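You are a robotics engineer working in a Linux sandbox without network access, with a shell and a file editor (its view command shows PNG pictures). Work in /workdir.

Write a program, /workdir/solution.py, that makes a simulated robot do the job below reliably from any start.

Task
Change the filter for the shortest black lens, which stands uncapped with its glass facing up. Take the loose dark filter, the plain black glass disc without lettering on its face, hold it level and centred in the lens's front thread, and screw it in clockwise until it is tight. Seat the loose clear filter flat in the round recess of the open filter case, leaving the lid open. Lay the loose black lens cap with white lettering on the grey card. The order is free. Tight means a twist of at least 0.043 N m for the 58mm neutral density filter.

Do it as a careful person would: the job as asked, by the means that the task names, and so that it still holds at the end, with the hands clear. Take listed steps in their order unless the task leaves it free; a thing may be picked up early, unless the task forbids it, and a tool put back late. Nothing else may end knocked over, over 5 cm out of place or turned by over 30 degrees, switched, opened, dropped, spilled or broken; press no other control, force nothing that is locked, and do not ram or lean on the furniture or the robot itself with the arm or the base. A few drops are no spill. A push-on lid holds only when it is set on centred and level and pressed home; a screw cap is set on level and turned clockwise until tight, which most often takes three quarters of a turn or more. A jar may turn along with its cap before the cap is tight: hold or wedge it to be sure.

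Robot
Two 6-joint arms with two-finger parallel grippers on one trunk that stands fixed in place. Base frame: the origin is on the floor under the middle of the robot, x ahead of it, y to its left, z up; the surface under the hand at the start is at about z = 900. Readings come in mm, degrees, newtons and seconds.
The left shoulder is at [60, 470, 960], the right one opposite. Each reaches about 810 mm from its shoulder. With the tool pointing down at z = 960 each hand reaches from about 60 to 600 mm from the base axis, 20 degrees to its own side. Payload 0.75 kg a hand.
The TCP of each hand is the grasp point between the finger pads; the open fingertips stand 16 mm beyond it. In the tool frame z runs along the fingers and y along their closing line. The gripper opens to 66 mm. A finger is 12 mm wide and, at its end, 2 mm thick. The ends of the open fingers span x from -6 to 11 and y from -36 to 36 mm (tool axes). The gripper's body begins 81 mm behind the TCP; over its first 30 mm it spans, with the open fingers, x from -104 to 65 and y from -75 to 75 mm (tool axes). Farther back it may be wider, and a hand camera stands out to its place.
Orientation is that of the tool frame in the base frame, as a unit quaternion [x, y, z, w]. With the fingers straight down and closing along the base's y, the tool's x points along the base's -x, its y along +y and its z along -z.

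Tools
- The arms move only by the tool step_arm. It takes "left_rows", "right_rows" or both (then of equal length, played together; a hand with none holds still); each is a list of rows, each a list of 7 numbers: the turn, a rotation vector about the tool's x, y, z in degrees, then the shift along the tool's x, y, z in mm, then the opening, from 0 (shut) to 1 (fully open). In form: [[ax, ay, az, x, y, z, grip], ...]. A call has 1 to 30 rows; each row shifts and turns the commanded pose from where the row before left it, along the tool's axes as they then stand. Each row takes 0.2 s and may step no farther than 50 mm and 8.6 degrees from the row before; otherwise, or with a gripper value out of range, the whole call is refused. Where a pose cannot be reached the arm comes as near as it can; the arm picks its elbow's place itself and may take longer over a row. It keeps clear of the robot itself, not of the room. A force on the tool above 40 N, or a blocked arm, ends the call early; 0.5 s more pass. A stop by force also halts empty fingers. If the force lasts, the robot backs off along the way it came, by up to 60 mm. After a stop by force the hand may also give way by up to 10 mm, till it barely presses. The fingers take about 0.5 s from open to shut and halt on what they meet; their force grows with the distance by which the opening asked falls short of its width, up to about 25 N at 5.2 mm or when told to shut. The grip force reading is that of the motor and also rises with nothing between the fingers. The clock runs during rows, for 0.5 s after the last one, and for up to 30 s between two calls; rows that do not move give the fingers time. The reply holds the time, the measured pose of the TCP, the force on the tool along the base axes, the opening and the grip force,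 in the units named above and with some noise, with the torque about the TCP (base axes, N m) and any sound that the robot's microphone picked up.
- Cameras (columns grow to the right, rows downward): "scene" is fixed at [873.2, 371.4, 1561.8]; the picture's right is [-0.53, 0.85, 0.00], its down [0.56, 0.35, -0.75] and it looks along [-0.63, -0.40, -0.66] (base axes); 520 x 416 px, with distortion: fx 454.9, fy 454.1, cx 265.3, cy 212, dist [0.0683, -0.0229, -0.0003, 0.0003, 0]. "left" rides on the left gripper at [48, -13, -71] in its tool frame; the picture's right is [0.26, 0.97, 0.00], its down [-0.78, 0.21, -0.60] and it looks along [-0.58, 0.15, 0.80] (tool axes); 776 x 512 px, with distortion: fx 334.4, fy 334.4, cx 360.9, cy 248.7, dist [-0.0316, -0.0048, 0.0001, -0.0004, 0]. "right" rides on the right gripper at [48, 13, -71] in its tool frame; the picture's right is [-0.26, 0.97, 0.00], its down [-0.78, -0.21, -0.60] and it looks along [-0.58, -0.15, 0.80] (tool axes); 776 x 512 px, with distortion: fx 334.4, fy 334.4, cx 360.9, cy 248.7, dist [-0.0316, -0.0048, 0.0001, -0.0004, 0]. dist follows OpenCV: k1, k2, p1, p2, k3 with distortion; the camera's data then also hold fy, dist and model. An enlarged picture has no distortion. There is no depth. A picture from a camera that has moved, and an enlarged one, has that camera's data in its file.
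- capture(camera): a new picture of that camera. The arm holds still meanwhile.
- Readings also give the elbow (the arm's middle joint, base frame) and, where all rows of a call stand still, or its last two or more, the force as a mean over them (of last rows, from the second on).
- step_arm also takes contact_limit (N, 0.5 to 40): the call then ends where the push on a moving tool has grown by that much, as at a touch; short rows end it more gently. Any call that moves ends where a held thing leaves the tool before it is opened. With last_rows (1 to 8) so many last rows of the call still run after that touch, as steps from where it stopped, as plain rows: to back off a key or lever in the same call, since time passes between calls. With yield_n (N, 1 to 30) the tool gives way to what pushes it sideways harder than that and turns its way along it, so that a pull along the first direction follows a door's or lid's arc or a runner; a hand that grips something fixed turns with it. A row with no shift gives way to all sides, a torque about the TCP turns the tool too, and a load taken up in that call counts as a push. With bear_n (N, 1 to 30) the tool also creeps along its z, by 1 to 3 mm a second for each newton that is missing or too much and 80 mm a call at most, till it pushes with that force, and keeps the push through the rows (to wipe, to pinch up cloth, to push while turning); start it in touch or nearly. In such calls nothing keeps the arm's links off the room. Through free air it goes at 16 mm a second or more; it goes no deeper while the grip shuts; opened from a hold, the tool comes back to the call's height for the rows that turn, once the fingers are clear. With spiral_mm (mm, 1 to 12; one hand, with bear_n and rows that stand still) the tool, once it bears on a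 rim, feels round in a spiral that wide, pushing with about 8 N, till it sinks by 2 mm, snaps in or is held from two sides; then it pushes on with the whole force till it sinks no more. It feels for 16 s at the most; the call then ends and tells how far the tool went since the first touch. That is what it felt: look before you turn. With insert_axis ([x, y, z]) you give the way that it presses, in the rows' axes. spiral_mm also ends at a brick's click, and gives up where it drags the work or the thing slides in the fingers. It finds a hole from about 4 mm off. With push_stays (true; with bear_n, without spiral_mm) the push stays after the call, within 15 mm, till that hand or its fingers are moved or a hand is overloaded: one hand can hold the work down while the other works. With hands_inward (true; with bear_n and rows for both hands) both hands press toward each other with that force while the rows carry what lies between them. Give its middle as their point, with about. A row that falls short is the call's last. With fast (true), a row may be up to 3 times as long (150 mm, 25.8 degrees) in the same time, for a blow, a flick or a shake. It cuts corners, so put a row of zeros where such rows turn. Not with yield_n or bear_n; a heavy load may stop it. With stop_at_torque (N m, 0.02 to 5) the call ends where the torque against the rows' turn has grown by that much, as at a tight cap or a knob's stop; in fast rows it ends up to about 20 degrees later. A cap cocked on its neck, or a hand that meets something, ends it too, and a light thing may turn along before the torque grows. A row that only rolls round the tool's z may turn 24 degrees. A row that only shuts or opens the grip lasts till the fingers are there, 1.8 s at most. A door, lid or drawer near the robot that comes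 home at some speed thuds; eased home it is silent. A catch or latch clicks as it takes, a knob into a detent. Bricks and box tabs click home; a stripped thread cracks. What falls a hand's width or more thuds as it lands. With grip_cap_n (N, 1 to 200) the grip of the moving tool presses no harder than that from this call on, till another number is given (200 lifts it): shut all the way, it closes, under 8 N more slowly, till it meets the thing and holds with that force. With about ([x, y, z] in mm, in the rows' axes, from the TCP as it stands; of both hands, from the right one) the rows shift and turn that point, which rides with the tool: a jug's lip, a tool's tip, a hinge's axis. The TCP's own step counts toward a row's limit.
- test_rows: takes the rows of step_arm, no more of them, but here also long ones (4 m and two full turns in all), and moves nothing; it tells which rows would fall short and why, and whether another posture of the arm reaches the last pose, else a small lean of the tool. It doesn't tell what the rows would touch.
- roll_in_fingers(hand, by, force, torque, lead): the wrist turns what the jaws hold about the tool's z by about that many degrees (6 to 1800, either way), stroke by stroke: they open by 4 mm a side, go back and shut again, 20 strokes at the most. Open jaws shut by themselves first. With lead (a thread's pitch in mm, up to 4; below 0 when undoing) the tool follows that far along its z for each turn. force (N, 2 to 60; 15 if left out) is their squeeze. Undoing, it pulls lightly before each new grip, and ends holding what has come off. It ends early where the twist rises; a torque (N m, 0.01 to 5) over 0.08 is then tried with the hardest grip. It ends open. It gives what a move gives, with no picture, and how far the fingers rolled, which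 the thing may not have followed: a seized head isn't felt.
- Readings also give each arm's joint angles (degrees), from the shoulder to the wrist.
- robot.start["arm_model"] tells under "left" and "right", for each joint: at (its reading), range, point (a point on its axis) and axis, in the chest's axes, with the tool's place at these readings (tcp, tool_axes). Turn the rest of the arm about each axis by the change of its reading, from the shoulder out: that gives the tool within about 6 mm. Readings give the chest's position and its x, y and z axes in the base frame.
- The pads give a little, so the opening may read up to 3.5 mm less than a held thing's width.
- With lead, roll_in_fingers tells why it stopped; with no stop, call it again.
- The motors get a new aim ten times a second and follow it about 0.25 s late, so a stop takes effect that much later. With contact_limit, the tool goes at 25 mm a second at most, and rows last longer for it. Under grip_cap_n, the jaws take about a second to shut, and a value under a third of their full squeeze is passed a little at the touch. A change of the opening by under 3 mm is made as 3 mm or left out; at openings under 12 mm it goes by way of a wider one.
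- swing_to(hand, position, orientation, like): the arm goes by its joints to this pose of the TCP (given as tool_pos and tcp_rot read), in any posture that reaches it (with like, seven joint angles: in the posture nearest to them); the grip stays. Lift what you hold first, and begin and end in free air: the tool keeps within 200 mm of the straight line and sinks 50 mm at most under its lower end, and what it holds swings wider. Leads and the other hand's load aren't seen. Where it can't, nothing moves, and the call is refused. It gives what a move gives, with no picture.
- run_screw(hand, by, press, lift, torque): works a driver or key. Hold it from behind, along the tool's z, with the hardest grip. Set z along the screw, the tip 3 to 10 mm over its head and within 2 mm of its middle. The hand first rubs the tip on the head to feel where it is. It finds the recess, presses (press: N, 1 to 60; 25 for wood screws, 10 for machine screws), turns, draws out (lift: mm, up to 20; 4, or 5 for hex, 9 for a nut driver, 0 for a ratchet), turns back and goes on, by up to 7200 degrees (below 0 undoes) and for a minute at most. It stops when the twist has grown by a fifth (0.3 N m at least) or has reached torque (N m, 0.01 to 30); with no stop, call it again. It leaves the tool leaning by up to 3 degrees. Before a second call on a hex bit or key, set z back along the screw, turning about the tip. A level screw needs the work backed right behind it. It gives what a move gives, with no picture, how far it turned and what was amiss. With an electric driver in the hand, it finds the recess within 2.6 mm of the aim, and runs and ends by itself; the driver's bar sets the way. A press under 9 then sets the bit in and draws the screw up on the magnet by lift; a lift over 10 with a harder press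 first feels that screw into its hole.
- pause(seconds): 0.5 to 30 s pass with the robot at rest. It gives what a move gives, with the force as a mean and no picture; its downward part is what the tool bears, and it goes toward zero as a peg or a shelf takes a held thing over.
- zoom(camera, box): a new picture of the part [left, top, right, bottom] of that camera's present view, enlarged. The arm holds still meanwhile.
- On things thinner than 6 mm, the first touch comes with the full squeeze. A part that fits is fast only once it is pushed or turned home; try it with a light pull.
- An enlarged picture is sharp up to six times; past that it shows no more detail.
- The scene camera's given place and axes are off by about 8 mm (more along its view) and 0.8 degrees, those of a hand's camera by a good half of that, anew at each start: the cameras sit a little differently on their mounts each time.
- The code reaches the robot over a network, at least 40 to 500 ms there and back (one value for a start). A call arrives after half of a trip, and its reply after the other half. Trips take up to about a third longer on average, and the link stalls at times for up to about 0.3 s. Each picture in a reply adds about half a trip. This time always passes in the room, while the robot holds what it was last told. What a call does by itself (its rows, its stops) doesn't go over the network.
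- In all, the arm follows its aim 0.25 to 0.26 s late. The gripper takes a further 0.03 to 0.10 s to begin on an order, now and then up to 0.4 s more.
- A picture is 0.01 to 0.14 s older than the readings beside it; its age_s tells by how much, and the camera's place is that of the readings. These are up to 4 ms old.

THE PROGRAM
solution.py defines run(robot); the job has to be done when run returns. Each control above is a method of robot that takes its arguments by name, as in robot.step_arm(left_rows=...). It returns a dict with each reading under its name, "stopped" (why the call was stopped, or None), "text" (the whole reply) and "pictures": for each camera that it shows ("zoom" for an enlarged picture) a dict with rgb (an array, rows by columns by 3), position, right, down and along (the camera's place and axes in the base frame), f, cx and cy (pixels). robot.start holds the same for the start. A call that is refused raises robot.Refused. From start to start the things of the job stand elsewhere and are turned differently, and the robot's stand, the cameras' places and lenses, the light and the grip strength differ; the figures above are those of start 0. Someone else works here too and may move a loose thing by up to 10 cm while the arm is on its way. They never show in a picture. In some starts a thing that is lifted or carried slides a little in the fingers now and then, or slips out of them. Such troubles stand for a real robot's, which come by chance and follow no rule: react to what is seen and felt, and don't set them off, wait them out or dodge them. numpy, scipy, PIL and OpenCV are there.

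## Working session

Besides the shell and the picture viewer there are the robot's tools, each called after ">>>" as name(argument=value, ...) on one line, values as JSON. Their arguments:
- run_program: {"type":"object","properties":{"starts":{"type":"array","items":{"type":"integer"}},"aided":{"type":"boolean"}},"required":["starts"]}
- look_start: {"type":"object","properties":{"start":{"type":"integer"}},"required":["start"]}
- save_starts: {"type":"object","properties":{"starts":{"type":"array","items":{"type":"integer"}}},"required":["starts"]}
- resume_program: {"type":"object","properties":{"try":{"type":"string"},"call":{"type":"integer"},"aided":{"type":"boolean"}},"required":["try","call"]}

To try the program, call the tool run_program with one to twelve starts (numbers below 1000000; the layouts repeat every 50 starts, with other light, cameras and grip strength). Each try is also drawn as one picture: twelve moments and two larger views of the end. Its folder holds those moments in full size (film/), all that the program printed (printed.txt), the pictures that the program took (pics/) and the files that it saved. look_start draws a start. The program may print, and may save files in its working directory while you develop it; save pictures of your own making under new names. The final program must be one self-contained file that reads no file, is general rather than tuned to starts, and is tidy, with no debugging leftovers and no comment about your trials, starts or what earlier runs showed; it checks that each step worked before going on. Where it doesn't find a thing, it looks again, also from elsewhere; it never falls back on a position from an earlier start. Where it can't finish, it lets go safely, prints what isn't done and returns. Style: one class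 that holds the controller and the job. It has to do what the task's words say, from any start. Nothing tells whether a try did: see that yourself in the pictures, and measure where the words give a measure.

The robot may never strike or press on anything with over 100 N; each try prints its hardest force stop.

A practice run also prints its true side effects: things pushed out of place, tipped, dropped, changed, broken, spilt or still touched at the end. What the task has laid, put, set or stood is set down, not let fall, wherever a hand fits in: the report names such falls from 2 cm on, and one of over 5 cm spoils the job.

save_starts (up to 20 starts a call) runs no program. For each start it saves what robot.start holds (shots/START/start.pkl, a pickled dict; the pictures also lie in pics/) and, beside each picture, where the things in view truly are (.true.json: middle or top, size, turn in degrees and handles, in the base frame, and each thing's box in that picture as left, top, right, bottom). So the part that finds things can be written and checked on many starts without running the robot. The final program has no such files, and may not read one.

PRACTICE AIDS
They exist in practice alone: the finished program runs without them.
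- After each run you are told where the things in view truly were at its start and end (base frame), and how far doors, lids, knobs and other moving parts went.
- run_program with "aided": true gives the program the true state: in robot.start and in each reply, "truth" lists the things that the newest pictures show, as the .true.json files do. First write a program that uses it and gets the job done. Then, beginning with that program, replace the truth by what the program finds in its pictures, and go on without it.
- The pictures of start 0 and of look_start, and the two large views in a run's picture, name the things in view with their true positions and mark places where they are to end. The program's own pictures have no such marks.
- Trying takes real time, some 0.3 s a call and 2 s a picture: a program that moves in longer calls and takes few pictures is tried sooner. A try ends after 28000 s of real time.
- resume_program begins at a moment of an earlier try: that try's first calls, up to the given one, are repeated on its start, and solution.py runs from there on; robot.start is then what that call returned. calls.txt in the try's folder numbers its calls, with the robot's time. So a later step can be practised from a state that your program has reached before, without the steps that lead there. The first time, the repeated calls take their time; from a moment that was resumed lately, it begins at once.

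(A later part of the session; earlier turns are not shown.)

```bash
cd /workdir; ls; ls dev; wc -l dev/p1.py dev/p2.py dev/p3.py solution.py; cat dev/mk.sh; cat dev/spy.py
```

```text
dev
gam.py
mont.py
pics
runs
shots
solution.py
start0
tab.py
v
a1.py
a2.py
a3.py
a4.py
a5.py
a6.py
a7.py
ba.py
ba_008_start0_left.pkl
ba_008_start0_right.pkl
ba_008_start2_left.pkl
ba_008_start2_right.pkl
ba_008_start39_left.pkl
ba_008_start39_right.pkl
ba_008_start5_left.pkl
ba_008_start5_right.pkl
base.py
c1.py
c2.py
c3.py
c4.py
c5.py
c6.py
c7.py
c8.py
close_l.pkl
close_r.pkl
e1.py
e2.py
e3.py
f1.py
f2.py
f3.py
f4.py
f5.py
f6.py
fing.py
g1.py
g2.py
l1.py
l2.py
mk.sh
mkres.py
moves.pkl
o1.txt
o2.txt
p1.py
p1_023.py
p1_old.py
p2.py
p2_023.py
p3.py
p3_021.py
p3_023.py
pk.py
plan.py
plot.py
res.py
rp.py
spy.py
t1.py
t2.py
t3.py
t4.py
t5.py
t6.py
t7.py
t8.py
tr.sh
truecal.pkl
views.pkl
vis.py
x0.py
x1.py
x10.py
x11.py
x12.py
x2.py
x3.py
x4.py
x5.py
x6.py
x7.py
x8.py
x9.py
xcal.py
   376 dev/p1.py
   187 dev/p2.py
   608 dev/p3.py
  1225 solution.py
  2396 total
cd /workdir/dev; cat p1.py p2.py p3.py "$@" > ../solution.py; python3 -c "import ast;ast.parse(open('/workdir/solution.py').read())"


# ---- dev only
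import pickle, functools, time as _time
np.set_printoptions(suppress=True,linewidth=200,precision=2)
NM={'dark':'58mm neutral density filter','clear':'58mm UV filter','cap':'standard prime front cap','case':'58mm UV filter case','lens':'standard prime lens','card':'plastic grey card'}
class Spy:
    def __init__(s,r): s.r=r; s.start=r.start; s.Refused=r.Refused; s.log=[('start',None,r.start,None)]; s.job=None; s.stack=[]; s.truth={}; s.lines=[]; s.see(r.start)
    def see(s,o):
        for t in o.get('truth',[]):
            for n in NM:
                if t['name']==NM[n] and 'centre' in t: s.truth[n]=t
    def __getattr__(s,n):
        def f(**k):
            out=getattr(s.r,n)(**k); s.see(out); j=s.job
            s.log.append((n,k,out,dict(tag=list(s.stack),errors={a.name:a.errors.copy() for a in j.arms},q={a.name:a.q.copy() for a in j.arms},trim={a.name:a.trim.copy() for a in j.arms},aim={a.name:a.aim for a in j.arms},truth=dict(s.truth)) if j else None)); return out
        return f
    def say(s,*a): s.lines.append('%3d t%4.0f '%(len(s.log)-1,s.job.readings['time_s'])+' '.join(str(x) for x in a))
    def save(s): pickle.dump(s.log,open('log.pkl','wb')); open('trace.txt','w').write('\n'.join(s.lines)+'\n')
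def _short(x):
    if isinstance(x,SimpleNamespace): return getattr(x,'name',None) or ([k for k in RIMS if RIMS[k] is x]+['shape'])[0] if not hasattr(x,'share') else 'fit %s up %s sh %.2f'%(x.spot,np.degrees(x.up[:2]),x.share)
    if isinstance(x,np.ndarray): return str(x.round(1)) if x.ndim==1 else str(x.round(2).tolist()) if x.shape==(2,3) else ''
    if isinstance(x,dict): return ','.join(x)
    if isinstance(x,tuple): return ' '.join(_short(y) for y in x)
    return '' if x is None else '%.4g'%x if isinstance(x,float) else str(x)[:60]
def _state(j,a):
    t,A=tips(a); r=j.readings
    return 'tip %s tilt %s q5 %.0f gap %s Fz %s tw %.3f'%(t.round(1),np.degrees(A[:2,2]).round(1),a.q[5],r[a.name+'_finger_gap'],r[a.name+'_wrist_force'][2],j.twist(a))
def _tr(spy,*names):
    return ' '.join('%s%s/%d/%d/%s'%(n,[int(v) for v in t['centre'][:2]],t['yaw'],t['tilt'],int(t['foot_top_z'][0])) for n in names for t in [spy.truth.get(n)] if t)
def _wrap(name):
    f=getattr(FilterChange,name)
    @functools.wraps(f)
    def g(j,*a,**k):
        spy=j.robot; spy.stack.append(name); n0=len(spy.log); out='!'
        try:
            out=f(j,*a,**k); return out
        except Exception as e:
            out='!! %s'%e; raise
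        finally:
            spy.stack.pop(); arm=a[0] if a and hasattr(a[0],'spin') else None; extra=''
            if name in ('shut','release','touch_down','roll','carry','grasp') : extra=_state(j,arm)
            if name in ('roll','release'): extra+=' '+_tr(spy,'lens','dark') if 'screw_in_dark' in spy.stack else ''
            if name=='check_hold' and arm.held: extra='foot %s'%arm.held.foot
            if name=='survey': extra=str(arm.errors.round(1))
            if name=='measure' : extra=_tr(spy,*[n for n in NM if n in spy.truth and np.linalg.norm(np.subtract(spy.truth[n]['centre'],a[2])[:2])<40])
            if name in ("run_in","tighten"): extra=str(j.screwed)
            spy.say(' '*len(spy.stack)+name,*[_short(x) for x in a[:3]],'[%d]'%(len(spy.log)-n0),'->',out[:150] if isinstance(out,str) else _short(out),extra)
    setattr(FilterChange,name,g)
for _n in 'shut release roll carry grasp check_hold survey measure look locate pick set_down bare_spot lay_cap seat_clear set_on_lens inspect_dark inspect_case run_in tighten take_off_lens lower screw_in_dark'.split(): _wrap(_n)
def run(robot):
    spy=Spy(robot); j=FilterChange(spy); spy.job=j
    try: j.run()
    finally: spy.save()
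```

```bash
cd /workdir; cat dev/p1.py
```

```text
"""Change a lens filter with two soft arms.

Each arm first calibrates itself against the things on the table, since its readings are some
degrees off. From then on it measures every part close up, beside its own fingertips, just before
it acts on it, and looks again afterwards. Lengths are in mm and angles in degrees.
"""
from types import SimpleNamespace

import cv2
import numpy as np
from scipy.optimize import least_squares
from scipy.spatial.transform import Rotation

TABLE = 900.0
UP = np.array([0.0, 0.0, 1.0])
JOINTS = [0, 1, 3, 4, 5, 6]                  # the readings list one joint that doesn't move
SIDE = {"left": 1, "right": -1}
ZONE = np.array([[225.0, -520.0], [720.0, 560.0]])      # the part of the table that is searched
MIDDLE = np.stack(np.broadcast_arrays(*np.ogrid[200:561:10, -320:321:10], TABLE), -1)      # where both hands reach
TIP = 15.6                                   # from the TCP to the fingertips
STRETCH = 3.0                                # what is left of an arm's reach, and of a joint's range
# Usual errors of an arm: its joints' zeros, the turn and shift of its base, those of its camera.
ERROR_SIZES = np.array([1.0, 1.0, 1.0, 3.0, 3.0, 3.0, 0.3, 0.3, 0.3, 5.0, 5.0, 5.0, 4.0, 4.0, 4.0, 0.4, 0.4, 0.4])
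FLOOR = np.diag([0.15, 0.15, 0.15, 0.3, 0.3]) ** 2      # what no sighting is better than
# By how much the command has to lead each joint as it turns backward and forward, and per mm of the arm's reach.
LAG = np.array([[-0.16, -0.05, -0.85, -0.15, -0.3, -0.3], [0.16, 1.0, 0.15, 0.15, 0.3, 0.3]])
LAG_PER_MM = np.outer([-0.005, -0.0026], [0, 1, 0, 0, 0, 0])
PRESS = np.array([0, 1.25, 0.45, 0, 0, 0])   # the further lead with which the tool pushes straight down
GAMMA = 1.6                                  # from a pixel's value to its light
STILL = np.array([0.03, 0.04, 0.06, 0.07, 0.07, 0.3])      # a joint this near its goal is left alone

CRUISE = 105.0                               # the fingertips' height over the table between places
HOVER = 18.0                                 # their height over a thing that is being measured
BITE = 3.6                                   # their height over the foot of a disc that they hold
GRIP_X = {"dark": 0.3, "clear": 3.5, "cap": 4.5}      # a disc's middle in the tool; the dark one is to spin on its axis
SQUEEZE = 22.0                               # N
LEANS = range(0, 41, 4)
LOOKOUTS = [(260, 160, 0), (270, 350, 0), (420, 150, -20), (380, 260, -110), (400, 160, 110)]      # x, y, yaw
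# Calibration views: which of two things, yaw from the arm's bearing, lean, distance short of it, height.
VIEWS = [(0, 0, 0, 0, 105), (0, 120, 0, 10, 105), (0, -120, 0, 10, 105), (0, 0, 15, 0, 105), (0, -30, 0, 50, 170),
         (1, -70, 0, 0, 105), (1, 70, 0, 30, 105)]
BULK = {"dark": (31, 7), "clear": (31, 7), "cap": (31, 8), "lens": (41, 64), "case": (52, 7), "card": (78, 2)}
MOUTH = np.array([0.0, 0.0, 63.0])           # from the lens's foot to its thread
STROKE = 330.0                               # what the wrist can roll in one go
THREAD = 700.0                               # how far the dark filter runs freely; it sinks 1.5 mm on the way
TIGHT = 0.11                                 # N m: the 0.043 asked for, the wrist's friction and the reading's noise
PUSH = 1.3                                   # holds the lens fast on the table, yet the filter doesn't slide in the pads
EASY_REACH = 520.0                           # farther from its shoulder, an upright hand keeps its height badly


# ---------------------------------------------------------------------------------------- geometry

def unit(v):
    return v / np.linalg.norm(v, axis=-1, keepdims=True)


def turn(vector):
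    """Rotation matrix of a rotation vector."""
    return Rotation.from_rotvec(np.asarray(vector, float), degrees=True).as_matrix()


def turned(matrix):
    """Rotation vector of a rotation matrix."""
    return Rotation.from_matrix(matrix).as_rotvec(degrees=True)


def heading(yaw):
    return np.array([np.cos(np.radians(yaw)), np.sin(np.radians(yaw)), 0.0])


def attitude(yaw, lean=0.0):
    """Tool axes with the fingers down, leaning about their closing line toward the heading yaw."""
    return turn([0, 0, yaw]) @ turn([0, -lean, 0]) @ np.diag([-1.0, 1.0, -1.0])


def on_table(xy, height=0.0):
    return np.array([xy[0], xy[1], TABLE + height])


def solid(profile, half=(0.0, 0.0), hollow=False):
    """A stack of (radius, height) rings, or of rectangles if half their sides are given."""
    profile = np.array(profile, float)
    rings = [profile[:1]] + [np.linspace(a, b, int(abs(b[1] - a[1]) / 2.6) + 2)[1:]
                             for a, b in zip(profile, profile[1:])]
    return SimpleNamespace(rings=np.vstack(rings), half=np.array(half), hollow=hollow,
                           radius=profile[:, 0].max() + np.hypot(*half), height=profile[:, 1].max())


# Seen from above, a wall mirrors the table and only the top rim shows; seen aslant, the whole body does.
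RIMS = {
    "clear": solid([(30.0, 7.0)]),
    "dark": solid([(30.0, 7.0)]),
    "cap": solid([(30.05, 7.0)]),
    "lens": solid([(34.66, 60.6), (33.1, 63.0)]),
    "case": solid([(0.0, 3.0)], half=(33.5, 37.0)),
    "card": solid([(0.0, 2.0)], half=(65.0, 50.0)),
}
BODIES = {
    "dark": solid([(29.0, 0.0), (30.0, 2.0), (30.0, 7.0)]),
    "lens": solid([(33.0, 0.0), (33.4, 14.0), (36.5, 25.0), (36.5, 54.3), (34.7, 60.5), (33.1, 63.0)]),
}
APERTURE = solid([(26.3, 5.0)], hollow=True)              # the opening of a filter's ring
# The three straight edges that outline the end of the open finger on the tool's +y side.
FINGER_EDGES = np.array([[[0.04, 33.0, 15.60], [6.82, 33.0, 15.54]],
                         [[-2.12, 33.19, 13.61], [-9.20, 35.13, -6.39]],
                         [[8.68, 36.57, 13.53], [11.10, 41.71, 1.53]]])
FINGER = np.array([(x, y, TIP - back) for back in range(0, 96, 6)
                   for x in (-2 - 0.35 * back, 9 + 0.2 * back) for y in (33, 36 + 0.43 * back)])
HAND = np.vstack([FINGER, FINGER * [1, -1, 1], [(64, y, -58) for y in range(-36, 37, 18)],
                  [(x, y, -81) for x in range(-104, 66, 24) for y in range(-75, 76, 25)]])


# ---------------------------------------------------------------------------------------- pictures

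def picture(raw):
    """A picture with its camera's data; wood is bright in "warm" even where it lies in shadow."""
    rgb = cv2.GaussianBlur(raw["rgb"].astype(np.float32), (0, 0), 0.6)
    axes = np.array([raw["right"], raw["down"], raw["along"]]).T
    return SimpleNamespace(
        eye=np.array(raw["position"], float), axes=Rotation.from_matrix(axes).as_matrix(),
        f=np.array([raw["f"], raw.get("fy", raw["f"])]), c=np.array([raw["cx"], raw["cy"]]),
        k=np.array(raw.get("dist", [0.0, 0.0])), size=np.array(rgb.shape[1::-1]),
        grey=rgb @ np.float32([0.5, 0.4, 0.1]), warm=np.maximum(rgb @ np.float32([1.9, 0.0, -1.62]), 0) + 10,
        yellow=(rgb[..., 0] - rgb[..., 2]) / (rgb[..., 0] + rgb[..., 2] + 30))


def pixels(pic, points):
    """Pixels of points given in the camera's frame."""
    x = np.clip(points[..., :2] / np.maximum(points[..., 2:], 1.0), -1.6, 1.6)
    r2 = (x ** 2).sum(-1, keepdims=True)
    return x * (1 + pic.k[0] * r2 + pic.k[1] * r2 ** 2) * pic.f + pic.c


def rays(pic, uv):
    """Rays through pixels, in the camera's frame."""
    x = bent = (uv - pic.c) / pic.f
    for _ in range(6):
        r2 = (x ** 2).sum(-1, keepdims=True)
        x = bent / (1 + pic.k[0] * r2 + pic.k[1] * r2 ** 2)
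    return np.concatenate([x, np.ones_like(x[..., :1])], -1)


def sample(image, uv):
    """Values at a two-dimensional array of pixels; NaN outside the image."""
    uv = uv.astype(np.float32)
    return cv2.remap(image, uv[..., 0], uv[..., 1], cv2.INTER_LINEAR, borderValue=np.nan)


def hide_fingers(pic, eye, axes):
    """Blank the open fingers in the picture of a camera that sits at eye in the tool frame."""
    for side in (1, -1):
        hull = cv2.convexHull(pixels(pic, (FINGER[:48] * [1, side, 1] - eye) @ axes).astype(np.int32))
        for image in (pic.grey, pic.warm, pic.yellow):
            cv2.fillConvexPoly(image, hull, np.nan)


def edge_marks(pic, points, along, outward):
    """Pixel, direction and outward normal of edge points given in the camera's frame."""
    uv = pixels(pic, points)
    tangent = unit(pixels(pic, points + 0.1 * along) - uv + 1e-9)
    normal = tangent[:, ::-1] * [1, -1]
    flip = np.sign(((pixels(pic, points + 0.1 * outward) - uv) * normal).sum(1))
    return uv, tangent, normal * flip[:, None]


def find_edges(image, marks, reach, sign=1):
    """The strongest step from dark to light (sign 1) within reach pixels of each mark."""
    uv, tangent, normal = marks
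    reach = round(reach)
    steps = np.arange(-reach - 4, reach + 4.1, 0.5)
    line = uv[:, None] + normal[:, None] * steps[:, None]
    values = np.mean([sample(image, line + k * tangent[:, None]) for k in (-1.2, 0, 1.2)], 0)
    log = np.log(values + 25)
    rise = np.nan_to_num(sign * (log[:, 8:] - log[:, :-8]))[:, 4:-4]
    best = rise.argmax(1) + 8
    light = np.take_along_axis(values, best[:, None] + sign * np.arange(-7, 8), 1) ** GAMMA
    low = np.minimum.accumulate(light[:, ::-1], 1)[:, ::-1]
    share = (low - low[:, :1]) / (low[:, -1:] - low[:, :1] + 1e-6)
    place = steps[best] + sign * (3.75 - 0.5 * share.sum(1))
    return uv + normal * place[:, None], (rise.max(1) > 0.3) & np.isfinite(place)


def miss(shape, centre, axes, directions):
    """By how much rays from the camera pass outside the outline of a shape."""
    eye, d = -centre @ axes, directions @ axes
    xy = eye[:2] + ((shape.rings[:, 1] - eye[2]) / d[:, 2:])[..., None] * d[:, None, :2]
    over = np.abs(xy) - shape.half
    out = np.hypot(*np.maximum(over, 0).T).T + np.minimum(over.max(-1), 0) - shape.rings[:, 0]
    return out.max(1) if shape.hollow else out.min(1)


def outline(pic, shape, centre, axes, count=96):
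    """Marks along the outline of a shape that stands at centre, in the camera's frame."""
    angle = (np.arange(count) + 0.5) * 2 * np.pi / count
    out = np.stack([np.cos(angle), np.sin(angle), 0 * angle], 1)
    base = 0 * out
    if shape.half.any():
        base = out / np.abs(out).max(1, keepdims=True)
        out = np.trunc(base * 1.000001)
        base = base * np.append(shape.half, 0)
    rings = base[:, None] + out[:, None] * shape.rings[:, :1] + UP * shape.rings[:, 1:]
    rings = centre + rings @ axes.T
    outermost = np.abs(miss(shape, centre, axes, rings.reshape(-1, 3))).reshape(count, -1).argmin(1)
    return edge_marks(pic, rings[np.arange(count), outermost], np.cross(UP, out) @ axes.T, out @ axes.T)


def fit_outline(pic, shape, centre, axes, slack, tilt=4.0, rise=100.0):
    """Fit a shape to its outline, from a guess that is good to slack mm, tilt degrees and rise mm of height.

    Returns its pose in the camera's frame, the share of the outline that was seen, and the
    covariance of the position and the tilt.
    """
    scale = np.linalg.norm(centre + axes[:, 2] * shape.height) / pic.f[0]
    reach, x = max(slack / scale, 3.0), np.zeros(6)
    stiff = 2 / np.array([100, 100, rise, tilt, tilt, 10])
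    for reach in np.append(np.geomspace(reach, 3.0, int(np.log(reach / 3) / 0.7 + 1.5)), 3.0):
        marks = outline(pic, shape, centre + axes @ x[:3], axes @ turn(x[3:]))
        (uv, found), (other, also) = [find_edges(image, marks, reach, -1 if shape.hollow else 1)
                                      for image in (pic.warm, pic.grey)]
        uv, found = np.where(found[:, None], uv, other), found | also
        if found.sum() < 20:
            return None
        seen, noise = rays(pic, uv[found]), max(0.25 * reach * scale, 0.12)

        def misses(y):
            return miss(shape, centre + axes @ y[:3], axes @ turn(y[3:]), seen) / noise

        fit = least_squares(lambda y: np.append(soften(misses(y)), stiff * y), x,
                            method="lm", max_nfev=60, xtol=1e-4, ftol=1e-4)
        x = fit.x
    good = np.abs(misses(x)) < 1.6
    rows, centre = fit.jac[:-6][good], centre + axes @ x[:3]
    rows[:, :3] = rows[:, :3] @ axes.T
    cover = np.linalg.inv(rows.T @ rows * 0.6 + np.diag([0.01, 0.01, 0.01, 0.003, 0.003, 0.01]))[:5, :5]
    cover[:3, :3] += np.outer(centre, centre) * (0.001 + 0.3 * scale / shape.radius) ** 2
    return SimpleNamespace(centre=centre, axes=axes @ turn(x[3:]), share=good.sum() / len(found), cover=cover)


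def soften(residuals):
    """Residuals whose squares add up to the Cauchy loss, so that stray ones count little."""
    return np.sign(residuals) * np.sqrt(np.log1p(residuals ** 2))


def propose(pic, eye, axes, far):
    """Rough places (shape's name, xy, yaw) of what looks like a thing of the job from this pose."""
    cell = 2.0
    low, high = np.maximum(ZONE[0] - 70, eye[:2] - far), np.minimum(ZONE[1] + 70, eye[:2] + far)
    grid = np.stack(np.meshgrid(*[np.arange(a, b, cell) for a, b in zip(low, high)]), -1)
    uv = pixels(pic, (np.dstack([grid, np.full(grid.shape[:2], TABLE)]) - eye) @ axes)
    log, yellow = np.log(sample(pic.grey, uv) + 25), sample(pic.yellow, uv)
    darkest = cv2.erode(np.nan_to_num(log, nan=9.0), cv2.getStructuringElement(cv2.MORPH_ELLIPSE, (5, 5)))
    log = np.nan_to_num(log)
    spots = grid[::2, ::2]
    usable = (log[::2, ::2] > 0) & ((spots > ZONE[0]) & (spots < ZONE[1])).all(-1)
    usable &= np.linalg.norm(spots - eye[:2], axis=-1) < far - 60
    if not usable.any():
        return []
    ways = np.array([heading(a)[:2] for a in range(0, 360, 15)])
    proposals = []

    def peaks(score, least):
        score = score * usable
        for _ in range(4):
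            i = np.unravel_index(score.argmax(), score.shape)
            if score[i] < least:
                break
            yield i
            score = score * (np.linalg.norm(spots - spots[i], axis=-1) > 40)

    def step(light, dark):
        return np.clip(sample(log, (light - low) / cell) - sample(darkest, (dark - low) / cell), 0, 0.7) / 0.7

    for name, rings in (("dark", [(30, 4)]), ("case", [(31, 4)]), ("lens", [(35, 60)]),
                        ("lens", [(33, 0), (37, 25), (37, 54), (33, 63)])):
        radius, height = np.array(rings, float).T
        grow = (eye[2] - TABLE) / (eye[2] - TABLE - height)
        offset = spots[usable] - eye[:2]
        ring = ((offset @ ways.T)[..., None] * grow + radius * grow).argmax(-1)
        rim = eye[:2] + grow[ring, None] * (offset[:, None] + radius[ring, None] * ways)
        if name == "case":
            votes = np.minimum(step(rim - 7 * ways, rim + 2 * ways), step(rim - 18 * ways, rim + 2 * ways))
        else:
            votes = step(rim + 6 * ways, rim - 2 * ways)
        score = np.zeros(usable.shape, np.float32)
        score[usable] = np.nan_to_num(votes).mean(1)
        for i in peaks(cv2.blur(score, (3, 3)) * 0.5 + score * 0.5, 0.6):
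            around = np.nan_to_num(sample(log, (spots[i] + 42 * ways[None] - low) / cell))[0]
            yaw = np.angle(around @ (ways @ [1, 1j]) ** 4, deg=True) / 4
            proposals += [(name, spots[i], yaw + extra) for extra in ((0, 90) if name == "case" else (0,))]

    wood = np.nan_to_num(yellow) > 0.5 * np.nanpercentile(yellow, 85)
    plain = ~wood & (log > np.percentile(log[wood], 50) - 0.85) if wood.any() else wood
    box = np.stack(np.meshgrid(*[np.arange(-100.0, 101, 2 * cell)] * 2), -1)
    scores = []
    for yaw in range(0, 180, 15):
        out = (np.abs(box @ turn([0, 0, yaw])[:2, :2]) - RIMS["card"].half).max(-1)
        shares = [cv2.filter2D(mask[::2, ::2].astype(np.float32), -1, part / part.sum(), borderType=cv2.BORDER_CONSTANT)
                  for mask, part in ((plain, (out < -3) & (out > -20)), (wood, (out > 3) & (out < 15)))]
        scores.append(shares[0] * shares[1])
    return proposals + [("card", spots[i], 15.0 * np.argmax(scores, 0)[i]) for i in peaks(np.max(scores, 0), 0.4)]


def face_of(pic, fit):
    """Which of the three discs this is, by its face; None if it is none of them or can't be told."""
    xy = np.stack(np.meshgrid(*[np.arange(-38.0, 38.1, 0.5)] * 2), -1)
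    uv = pixels(pic, fit.centre + np.dstack([xy, np.full(xy.shape[:2], 6.0)]) @ fit.axes.T)
    grey, yellow, radius = sample(pic.grey, uv), sample(pic.yellow, uv), np.linalg.norm(xy, axis=-1)
    inside, around = radius < 20, (radius > 35) & np.isfinite(grey)
    if np.isnan(grey[inside]).any() or not around.any():
        return None
    ground = np.percentile(grey[around], 70)
    if np.percentile(grey[inside], 25) > 0.55 * ground:
        return "clear" if np.median(yellow[inside]) > 0.6 * np.median(yellow[around]) else None
    grey = cv2.GaussianBlur(np.nan_to_num(grey), (0, 0), 1.2)
    strokes = cv2.morphologyEx(grey, cv2.MORPH_TOPHAT, np.ones((19, 19))) / ground
    strokes = cv2.blur(strokes, (7, 7))
    run = np.arange(-15.0, 15.1)[:, None]
    lines = np.array([run * heading(a)[:2] + side * heading(a + 90)[:2] for a in range(0, 180, 6) for side in range(-4, 5, 2)])
    lettering = np.percentile(sample(strokes, 2 * lines + 76), 20, axis=1).max()
    return "cap" if lettering > 0.06 else "dark" if lettering < 0.04 else None


def detect(pic, eye, axes, far, doubt):
    """The things of the job in a picture taken from a pose that is known to doubt degrees."""
    found = {}
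    for kind, xy, yaw in propose(pic, eye, axes, far):
        centre = (on_table(xy) - eye) @ axes
        distance = np.linalg.norm(centre)
        steep = eye[2] - TABLE > 0.75 * distance
        for shape in [BODIES.get(kind, RIMS[kind])] + [RIMS[kind]] * bool(steep and kind in BODIES):
            fit = fit_outline(pic, shape, centre, axes.T @ turn([0, 0, yaw]), 14 if kind == "card" else 8, doubt + 1)
            if fit is None or fit.share < (0.6 if kind == "card" else 0.68):
                continue
            if abs((eye + axes @ fit.centre)[2] - TABLE) > 6 + distance * (0.03 + 0.02 * doubt):
                continue
            name = face_of(pic, fit) if kind == "dark" else kind
            if name and (name not in found or fit.share > found[name].share):
                found[name] = fit
    return found


def fit_fingers(pic, eye, axes, slack):
    """Edges of the open fingertips, as pairs (edge's ends in the tool frame, rays), or None.

    The camera is guessed to sit at eye with these axes in the tool frame, to within slack mm.
    """
    edges = np.vstack([FINGER_EDGES, FINGER_EDGES * [1, -1, 1]])
    ends = np.repeat(edges, 12, 0)
    along = ends[:, 1] - ends[:, 0]
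    points = ends[:, 0] + along * np.tile(np.linspace(0, 1, 12), 6)[:, None]
    outward = points - np.array([1.0, 0.0, 8.0]) - [0, 34, 0] * np.sign(points)

    def marks(x):
        at, to = eye + x[:3], turn(x[3:]) @ axes
        return edge_marks(pic, (points - at) @ to, unit(along) @ to, unit(outward) @ to)

    def misses(x):
        planes = unit(np.cross(ends[found, 0] - eye - x[:3], along[found]))
        return (seen @ (turn(x[3:]) @ axes).T * planes).sum(1) * pic.f[0]

    x = np.zeros(6)
    uv, tangent, normal = marks(x)
    span = np.arange(-1, 1.001, 0.02) * slack * pic.f[0] / 100
    shifts = np.stack(np.meshgrid(span, span), -1).reshape(-1, 1, 2)
    log = np.log(pic.grey + 25)
    votes = np.clip(np.nan_to_num(sample(log, uv + shifts + 5 * normal) - sample(log, uv + shifts - 5 * normal)), -0.7, 0.7)
    uv = uv + np.repeat([shifts[half.mean(1).argmax(), 0] for half in np.hsplit(votes, 2)], 36, 0)
    for reach in (12, 6, 3):
        uv, found = find_edges(pic.grey, (uv, tangent, normal), reach)
        if found.sum() < 66:
            return None
        seen = unit(rays(pic, uv[found]))
        x = least_squares(lambda y: np.append(soften(misses(y) * 4 / reach), y[3:]), x, method="lm").x
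        uv, tangent, normal = marks(x)
    good = np.abs(misses(x)) < 1.2
    return (ends[found][good], seen[good]) if good.sum() >= 62 else None
```

```bash
cd /workdir; cat dev/p2.py
```

```text
# --------------------------------------------------------------------------------------------- arms

def new_arm(name, start):
    """What is known of an arm: its model, its errors so far, and what its camera has seen."""
    model = start["arm_model"][name]
    chest = np.array(start["chest position"])
    axis = np.array(model["axis"])[JOINTS]
    tool, camera = Rotation.from_quat(start[name + "_tcp_rot"]).as_matrix(), picture(start["pictures"][name])
    return SimpleNamespace(
        name=name, at=np.array(model["at"])[JOINTS], range=np.array(model["range"])[JOINTS],
        point=np.array(model["point"])[JOINTS] + chest, axis=unit(axis), tcp=model["tcp"] + chest,
        axes=Rotation.from_matrix(np.transpose(model["tool_axes"])).as_matrix(),
        spin=np.sign(axis[5] @ model["tool_axes"][2]),
        camera=camera, eye=(camera.eye - start[name + "_tool_pos"]) @ tool, gaze=tool.T @ camera.axes,
        errors=np.zeros(len(ERROR_SIZES)), fingers=None, calibrated=False, parked=False,
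        q=None, aim=None, trim=np.zeros((2, 6)), grip=1.0, held=None)


def forward(arm, q):
    """Position and axes of the tool by the bare model, and their derivatives by the joints."""
    spins = turn(((q - arm.at)[..., None] * arm.axis).reshape(-1, 3)).reshape(q.shape + (3, 3))
    shift, axes, points, lines = np.zeros(q.shape[:-1] + (3,)), np.eye(3), [], []
    for i, point in enumerate(arm.point):
        points.append(shift + axes @ point)
        axes = axes @ spins[..., i, :, :]
        lines.append(axes @ arm.axis[i])
        shift = points[-1] - axes @ point
    position, lines = shift + axes @ arm.tcp, np.array(lines)
    slopes = np.concatenate([np.radians(np.cross(lines, position - np.array(points))), lines], -1)
    return position, axes @ arm.axes, slopes.T


def refine(arm, q, position, axes):
    """Joint angles near q that agree with a pose as it is read, which is finer than they are."""
    now, facing, slopes = forward(arm, q)
    off = np.append(position - now, turned(axes @ facing.T))
    return q + np.linalg.solve(slopes.T @ slopes + np.eye(6), slopes.T @ off)


def tool_pose(arm, q, errors=None):
    """Where the tool truly is at these joint readings."""
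    errors = arm.errors if errors is None else errors
    position, axes, _ = forward(arm, q + errors[:6])
    base = turn(errors[6:9])
    return (position - arm.point[1]) @ base.T + arm.point[1] + errors[9:12], base @ axes


def camera_mount(arm, errors=None):
    """Place and axes of a hand's camera in its tool frame."""
    errors = arm.errors if errors is None else errors
    return arm.eye + errors[12:15], turn(errors[15:18]) @ arm.gaze


def camera_pose(arm, q, errors=None):
    position, axes = tool_pose(arm, q, errors)
    eye, gaze = camera_mount(arm, errors)
    return position + axes @ eye, axes @ gaze


def joints_for(arm, position, axes, near=None, spare=STRETCH / 2):
    """The joint readings at which the tool truly has this pose, or None if that leaves less reach to spare."""
    base = turn(arm.errors[6:9])
    position, axes = (position - arm.point[1] - arm.errors[9:12]) @ base + arm.point[1], base.T @ axes
    links = np.linalg.norm(np.diff([arm.point[1], arm.point[2], arm.point[4], arm.tcp], axis=0), axis=1)
    if np.linalg.norm(position - links[2] * axes[:, 2] - arm.point[1]) > links[0] + links[1] - spare:
        return None
    q = arm.at if near is None else near + arm.errors[:6]
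    for _ in range(40):
        now, turned_to, slopes = forward(arm, q)
        step = np.linalg.lstsq(slopes, np.append(position - now, turned(axes @ turned_to.T)), rcond=None)[0]
        q = q + step / max(1.0, np.abs(step[:5]).max() / 12)
        if np.abs(step).max() < 1e-3:
            q = (q - arm.errors[:6] + 180) % 360 - 180
            return q if (np.abs(q - arm.range.mean(1)) < np.ptp(arm.range, axis=1) / 2 - min(spare, STRETCH)).all() else None
    return None


def bearing(arm, spot):
    return np.degrees(np.arctan2(spot[1] - arm.point[1, 1], spot[0] - arm.point[1, 0]))


def distance(arm, spot):
    return np.linalg.norm((spot - arm.point[1])[:2])


def tips(arm):
    """The point between the fingertips, and the tool's axes."""
    position, axes = tool_pose(arm, arm.q)
    return position + TIP * axes[:, 2], axes


def leaning(arm, tip, axes, spare):
    """The tool's pose with the fingertips at a point, leaning outward as far as the arm's reach needs."""
    for lean in np.arange(0, 45, 0.5):
        tilted = turn(-lean * heading(bearing(arm, tip) + 90)) @ axes
        if joints_for(arm, tip - TIP * tilted[:, 2], tilted, spare=spare) is not None:
            return tip - TIP * tilted[:, 2], tilted
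    raise Setback("a place is out of reach")


def gripping(name, spot, axes):
    """The point between the fingertips when they hold a disc that has its foot at a spot."""
    return spot + UP * BITE - GRIP_X[name] * axes[:, 0]


def on_plane(eye, axes, point):
    """The place on the table of what a camera sees at a point."""
    ray = axes @ point
    return on_table(eye + ray * (TABLE - eye[2]) / ray[2])


def calibrate(arm, seen):
    """Estimate the errors of an arm's readings and of its camera's mount from what it has seen."""
    q, centres = np.array([s.q for s in seen]), np.array([s.fit.centre for s in seen])
    frames = np.array([s.fit.axes for s in seen])
    weights = np.array([np.linalg.cholesky(np.linalg.inv(s.fit.cover + FLOOR)).T for s in seen])

    def misses(x, marks, scale):
        errors, spots = x[:18], np.column_stack([x[18:].reshape(-1, 2), np.full(marks.max() + 1, TABLE)])
        eyes, axes = camera_pose(arm, q, errors)
        up = np.degrees(np.einsum("ni,nij->nj", axes[:, 2], frames))
        off = np.column_stack([np.einsum("ni,nij->nj", spots[marks] - eyes, axes) - centres, -up[:, 1], up[:, 0]])
        parts = [scale * soften(np.einsum("nij,nj->ni", weights, off).ravel() / scale), errors / ERROR_SIZES]
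        if arm.fingers:
            ends, directions = arm.fingers
            eye, gaze = camera_mount(arm, errors)
            planes = unit(np.cross(ends[:, 0] - eye, ends[:, 1] - ends[:, 0]))
            parts.append((directions @ gaze.T * planes).sum(1) / 0.003)
        return np.concatenate(parts)

    for jump, scale in ((70.0, 20.0), (70.0, 4.0), (5.0, 2.0)):
        spots, marks, latest = [], [], {}
        for s in seen:
            spot = on_plane(*camera_pose(arm, s.q), s.fit.centre)[:2]
            if s.name not in latest or np.linalg.norm(spot - spots[latest[s.name]]) > jump:
                latest[s.name] = len(spots)
                spots.append(spot)
            marks.append(latest[s.name])
        fit = least_squares(misses, np.append(arm.errors, spots), args=(np.array(marks), scale),
                            method="lm", x_scale="jac", max_nfev=600, ftol=1e-4)
        arm.errors = fit.x[:18]
    arm.calibrated = True


def straight_path(arm, position, axes, pace):
    """Joint angles along a smooth, straight way to a true pose, and the way each joint turns there."""
    goal = joints_for(arm, position, axes)
    start, facing = tool_pose(arm, arm.q)
    bend = np.arccos(min(facing[:, 2] @ axes[:, 2], 1))
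    swing = np.degrees(np.cross(facing[:, 2], axes[:, 2])) / np.sinc(bend / np.pi)
    roll = turned((turn(swing) @ facing).T @ axes)[2]
    roll += 360 * round((arm.spin * (goal[5] - arm.q[5]) - roll) / 360)
    count = int(1.5 * max(np.linalg.norm(position - start) / pace, np.degrees(bend) / 4, abs(roll) / 8)) + 1
    shares = 0.5 - 0.5 * np.cos(np.linspace(0, np.pi, count + 1))
    path = [arm.q]
    for share in shares[1:-1]:
        q = joints_for(arm, start + share * (position - start),
                       turn(share * swing) @ facing @ turn([0, 0, share * roll]), path[-1])
        path.append(arm.q + share * (goal - arm.q) if q is None else q)
    path = np.array(path + [goal])
    rates = np.diff(path, axis=0) / np.diff(shares)[:, None]
    return path, (np.sign(rates) * (np.abs(rates) > STILL))[[0, *range(count)]]


def lead(arm, q, ways=0):
    """By how much the command has to lead the joints at q, against gravity and against friction on their ways."""
    radius = np.linalg.norm((forward(arm, q)[0] - arm.point[1])[..., :2], axis=-1)
    lag = LAG + arm.trim + radius[..., None, None] * LAG_PER_MM
    return lag.mean(-2) + ways * np.diff(lag, axis=-2)[..., 0, :] / 2


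def learn_lead(arm, ways):
    """Trim the lead by how far the last move has left the tool from its goal."""
    slopes = forward(arm, arm.q)[2] * np.repeat([1, 3], 3)[:, None]
    short = arm.aim - lead(arm, arm.q, ways) - arm.q
    short = np.linalg.solve(slopes.T @ slopes + 2 * np.eye(6), slopes.T @ slopes @ short)
    gain = np.where(ways == [[-1], [1]], 0.45, 0.2)
    arm.trim = np.clip(arm.trim + gain * np.clip(short, -0.5, 0.5), -0.7, 0.7)


def rows_between(start, end):
    """Rows, without the opening, that take the command from one pose to another."""
    spin, shift = turned(start[1].T @ end[1]), (end[0] - start[0]) @ start[1]
    count = int(max(np.linalg.norm(spin) / 8.5, np.linalg.norm(shift) / 48)) + 1
    return [np.append(spin, shift @ turn(spin * i / count)) / count for i in range(count)]
```

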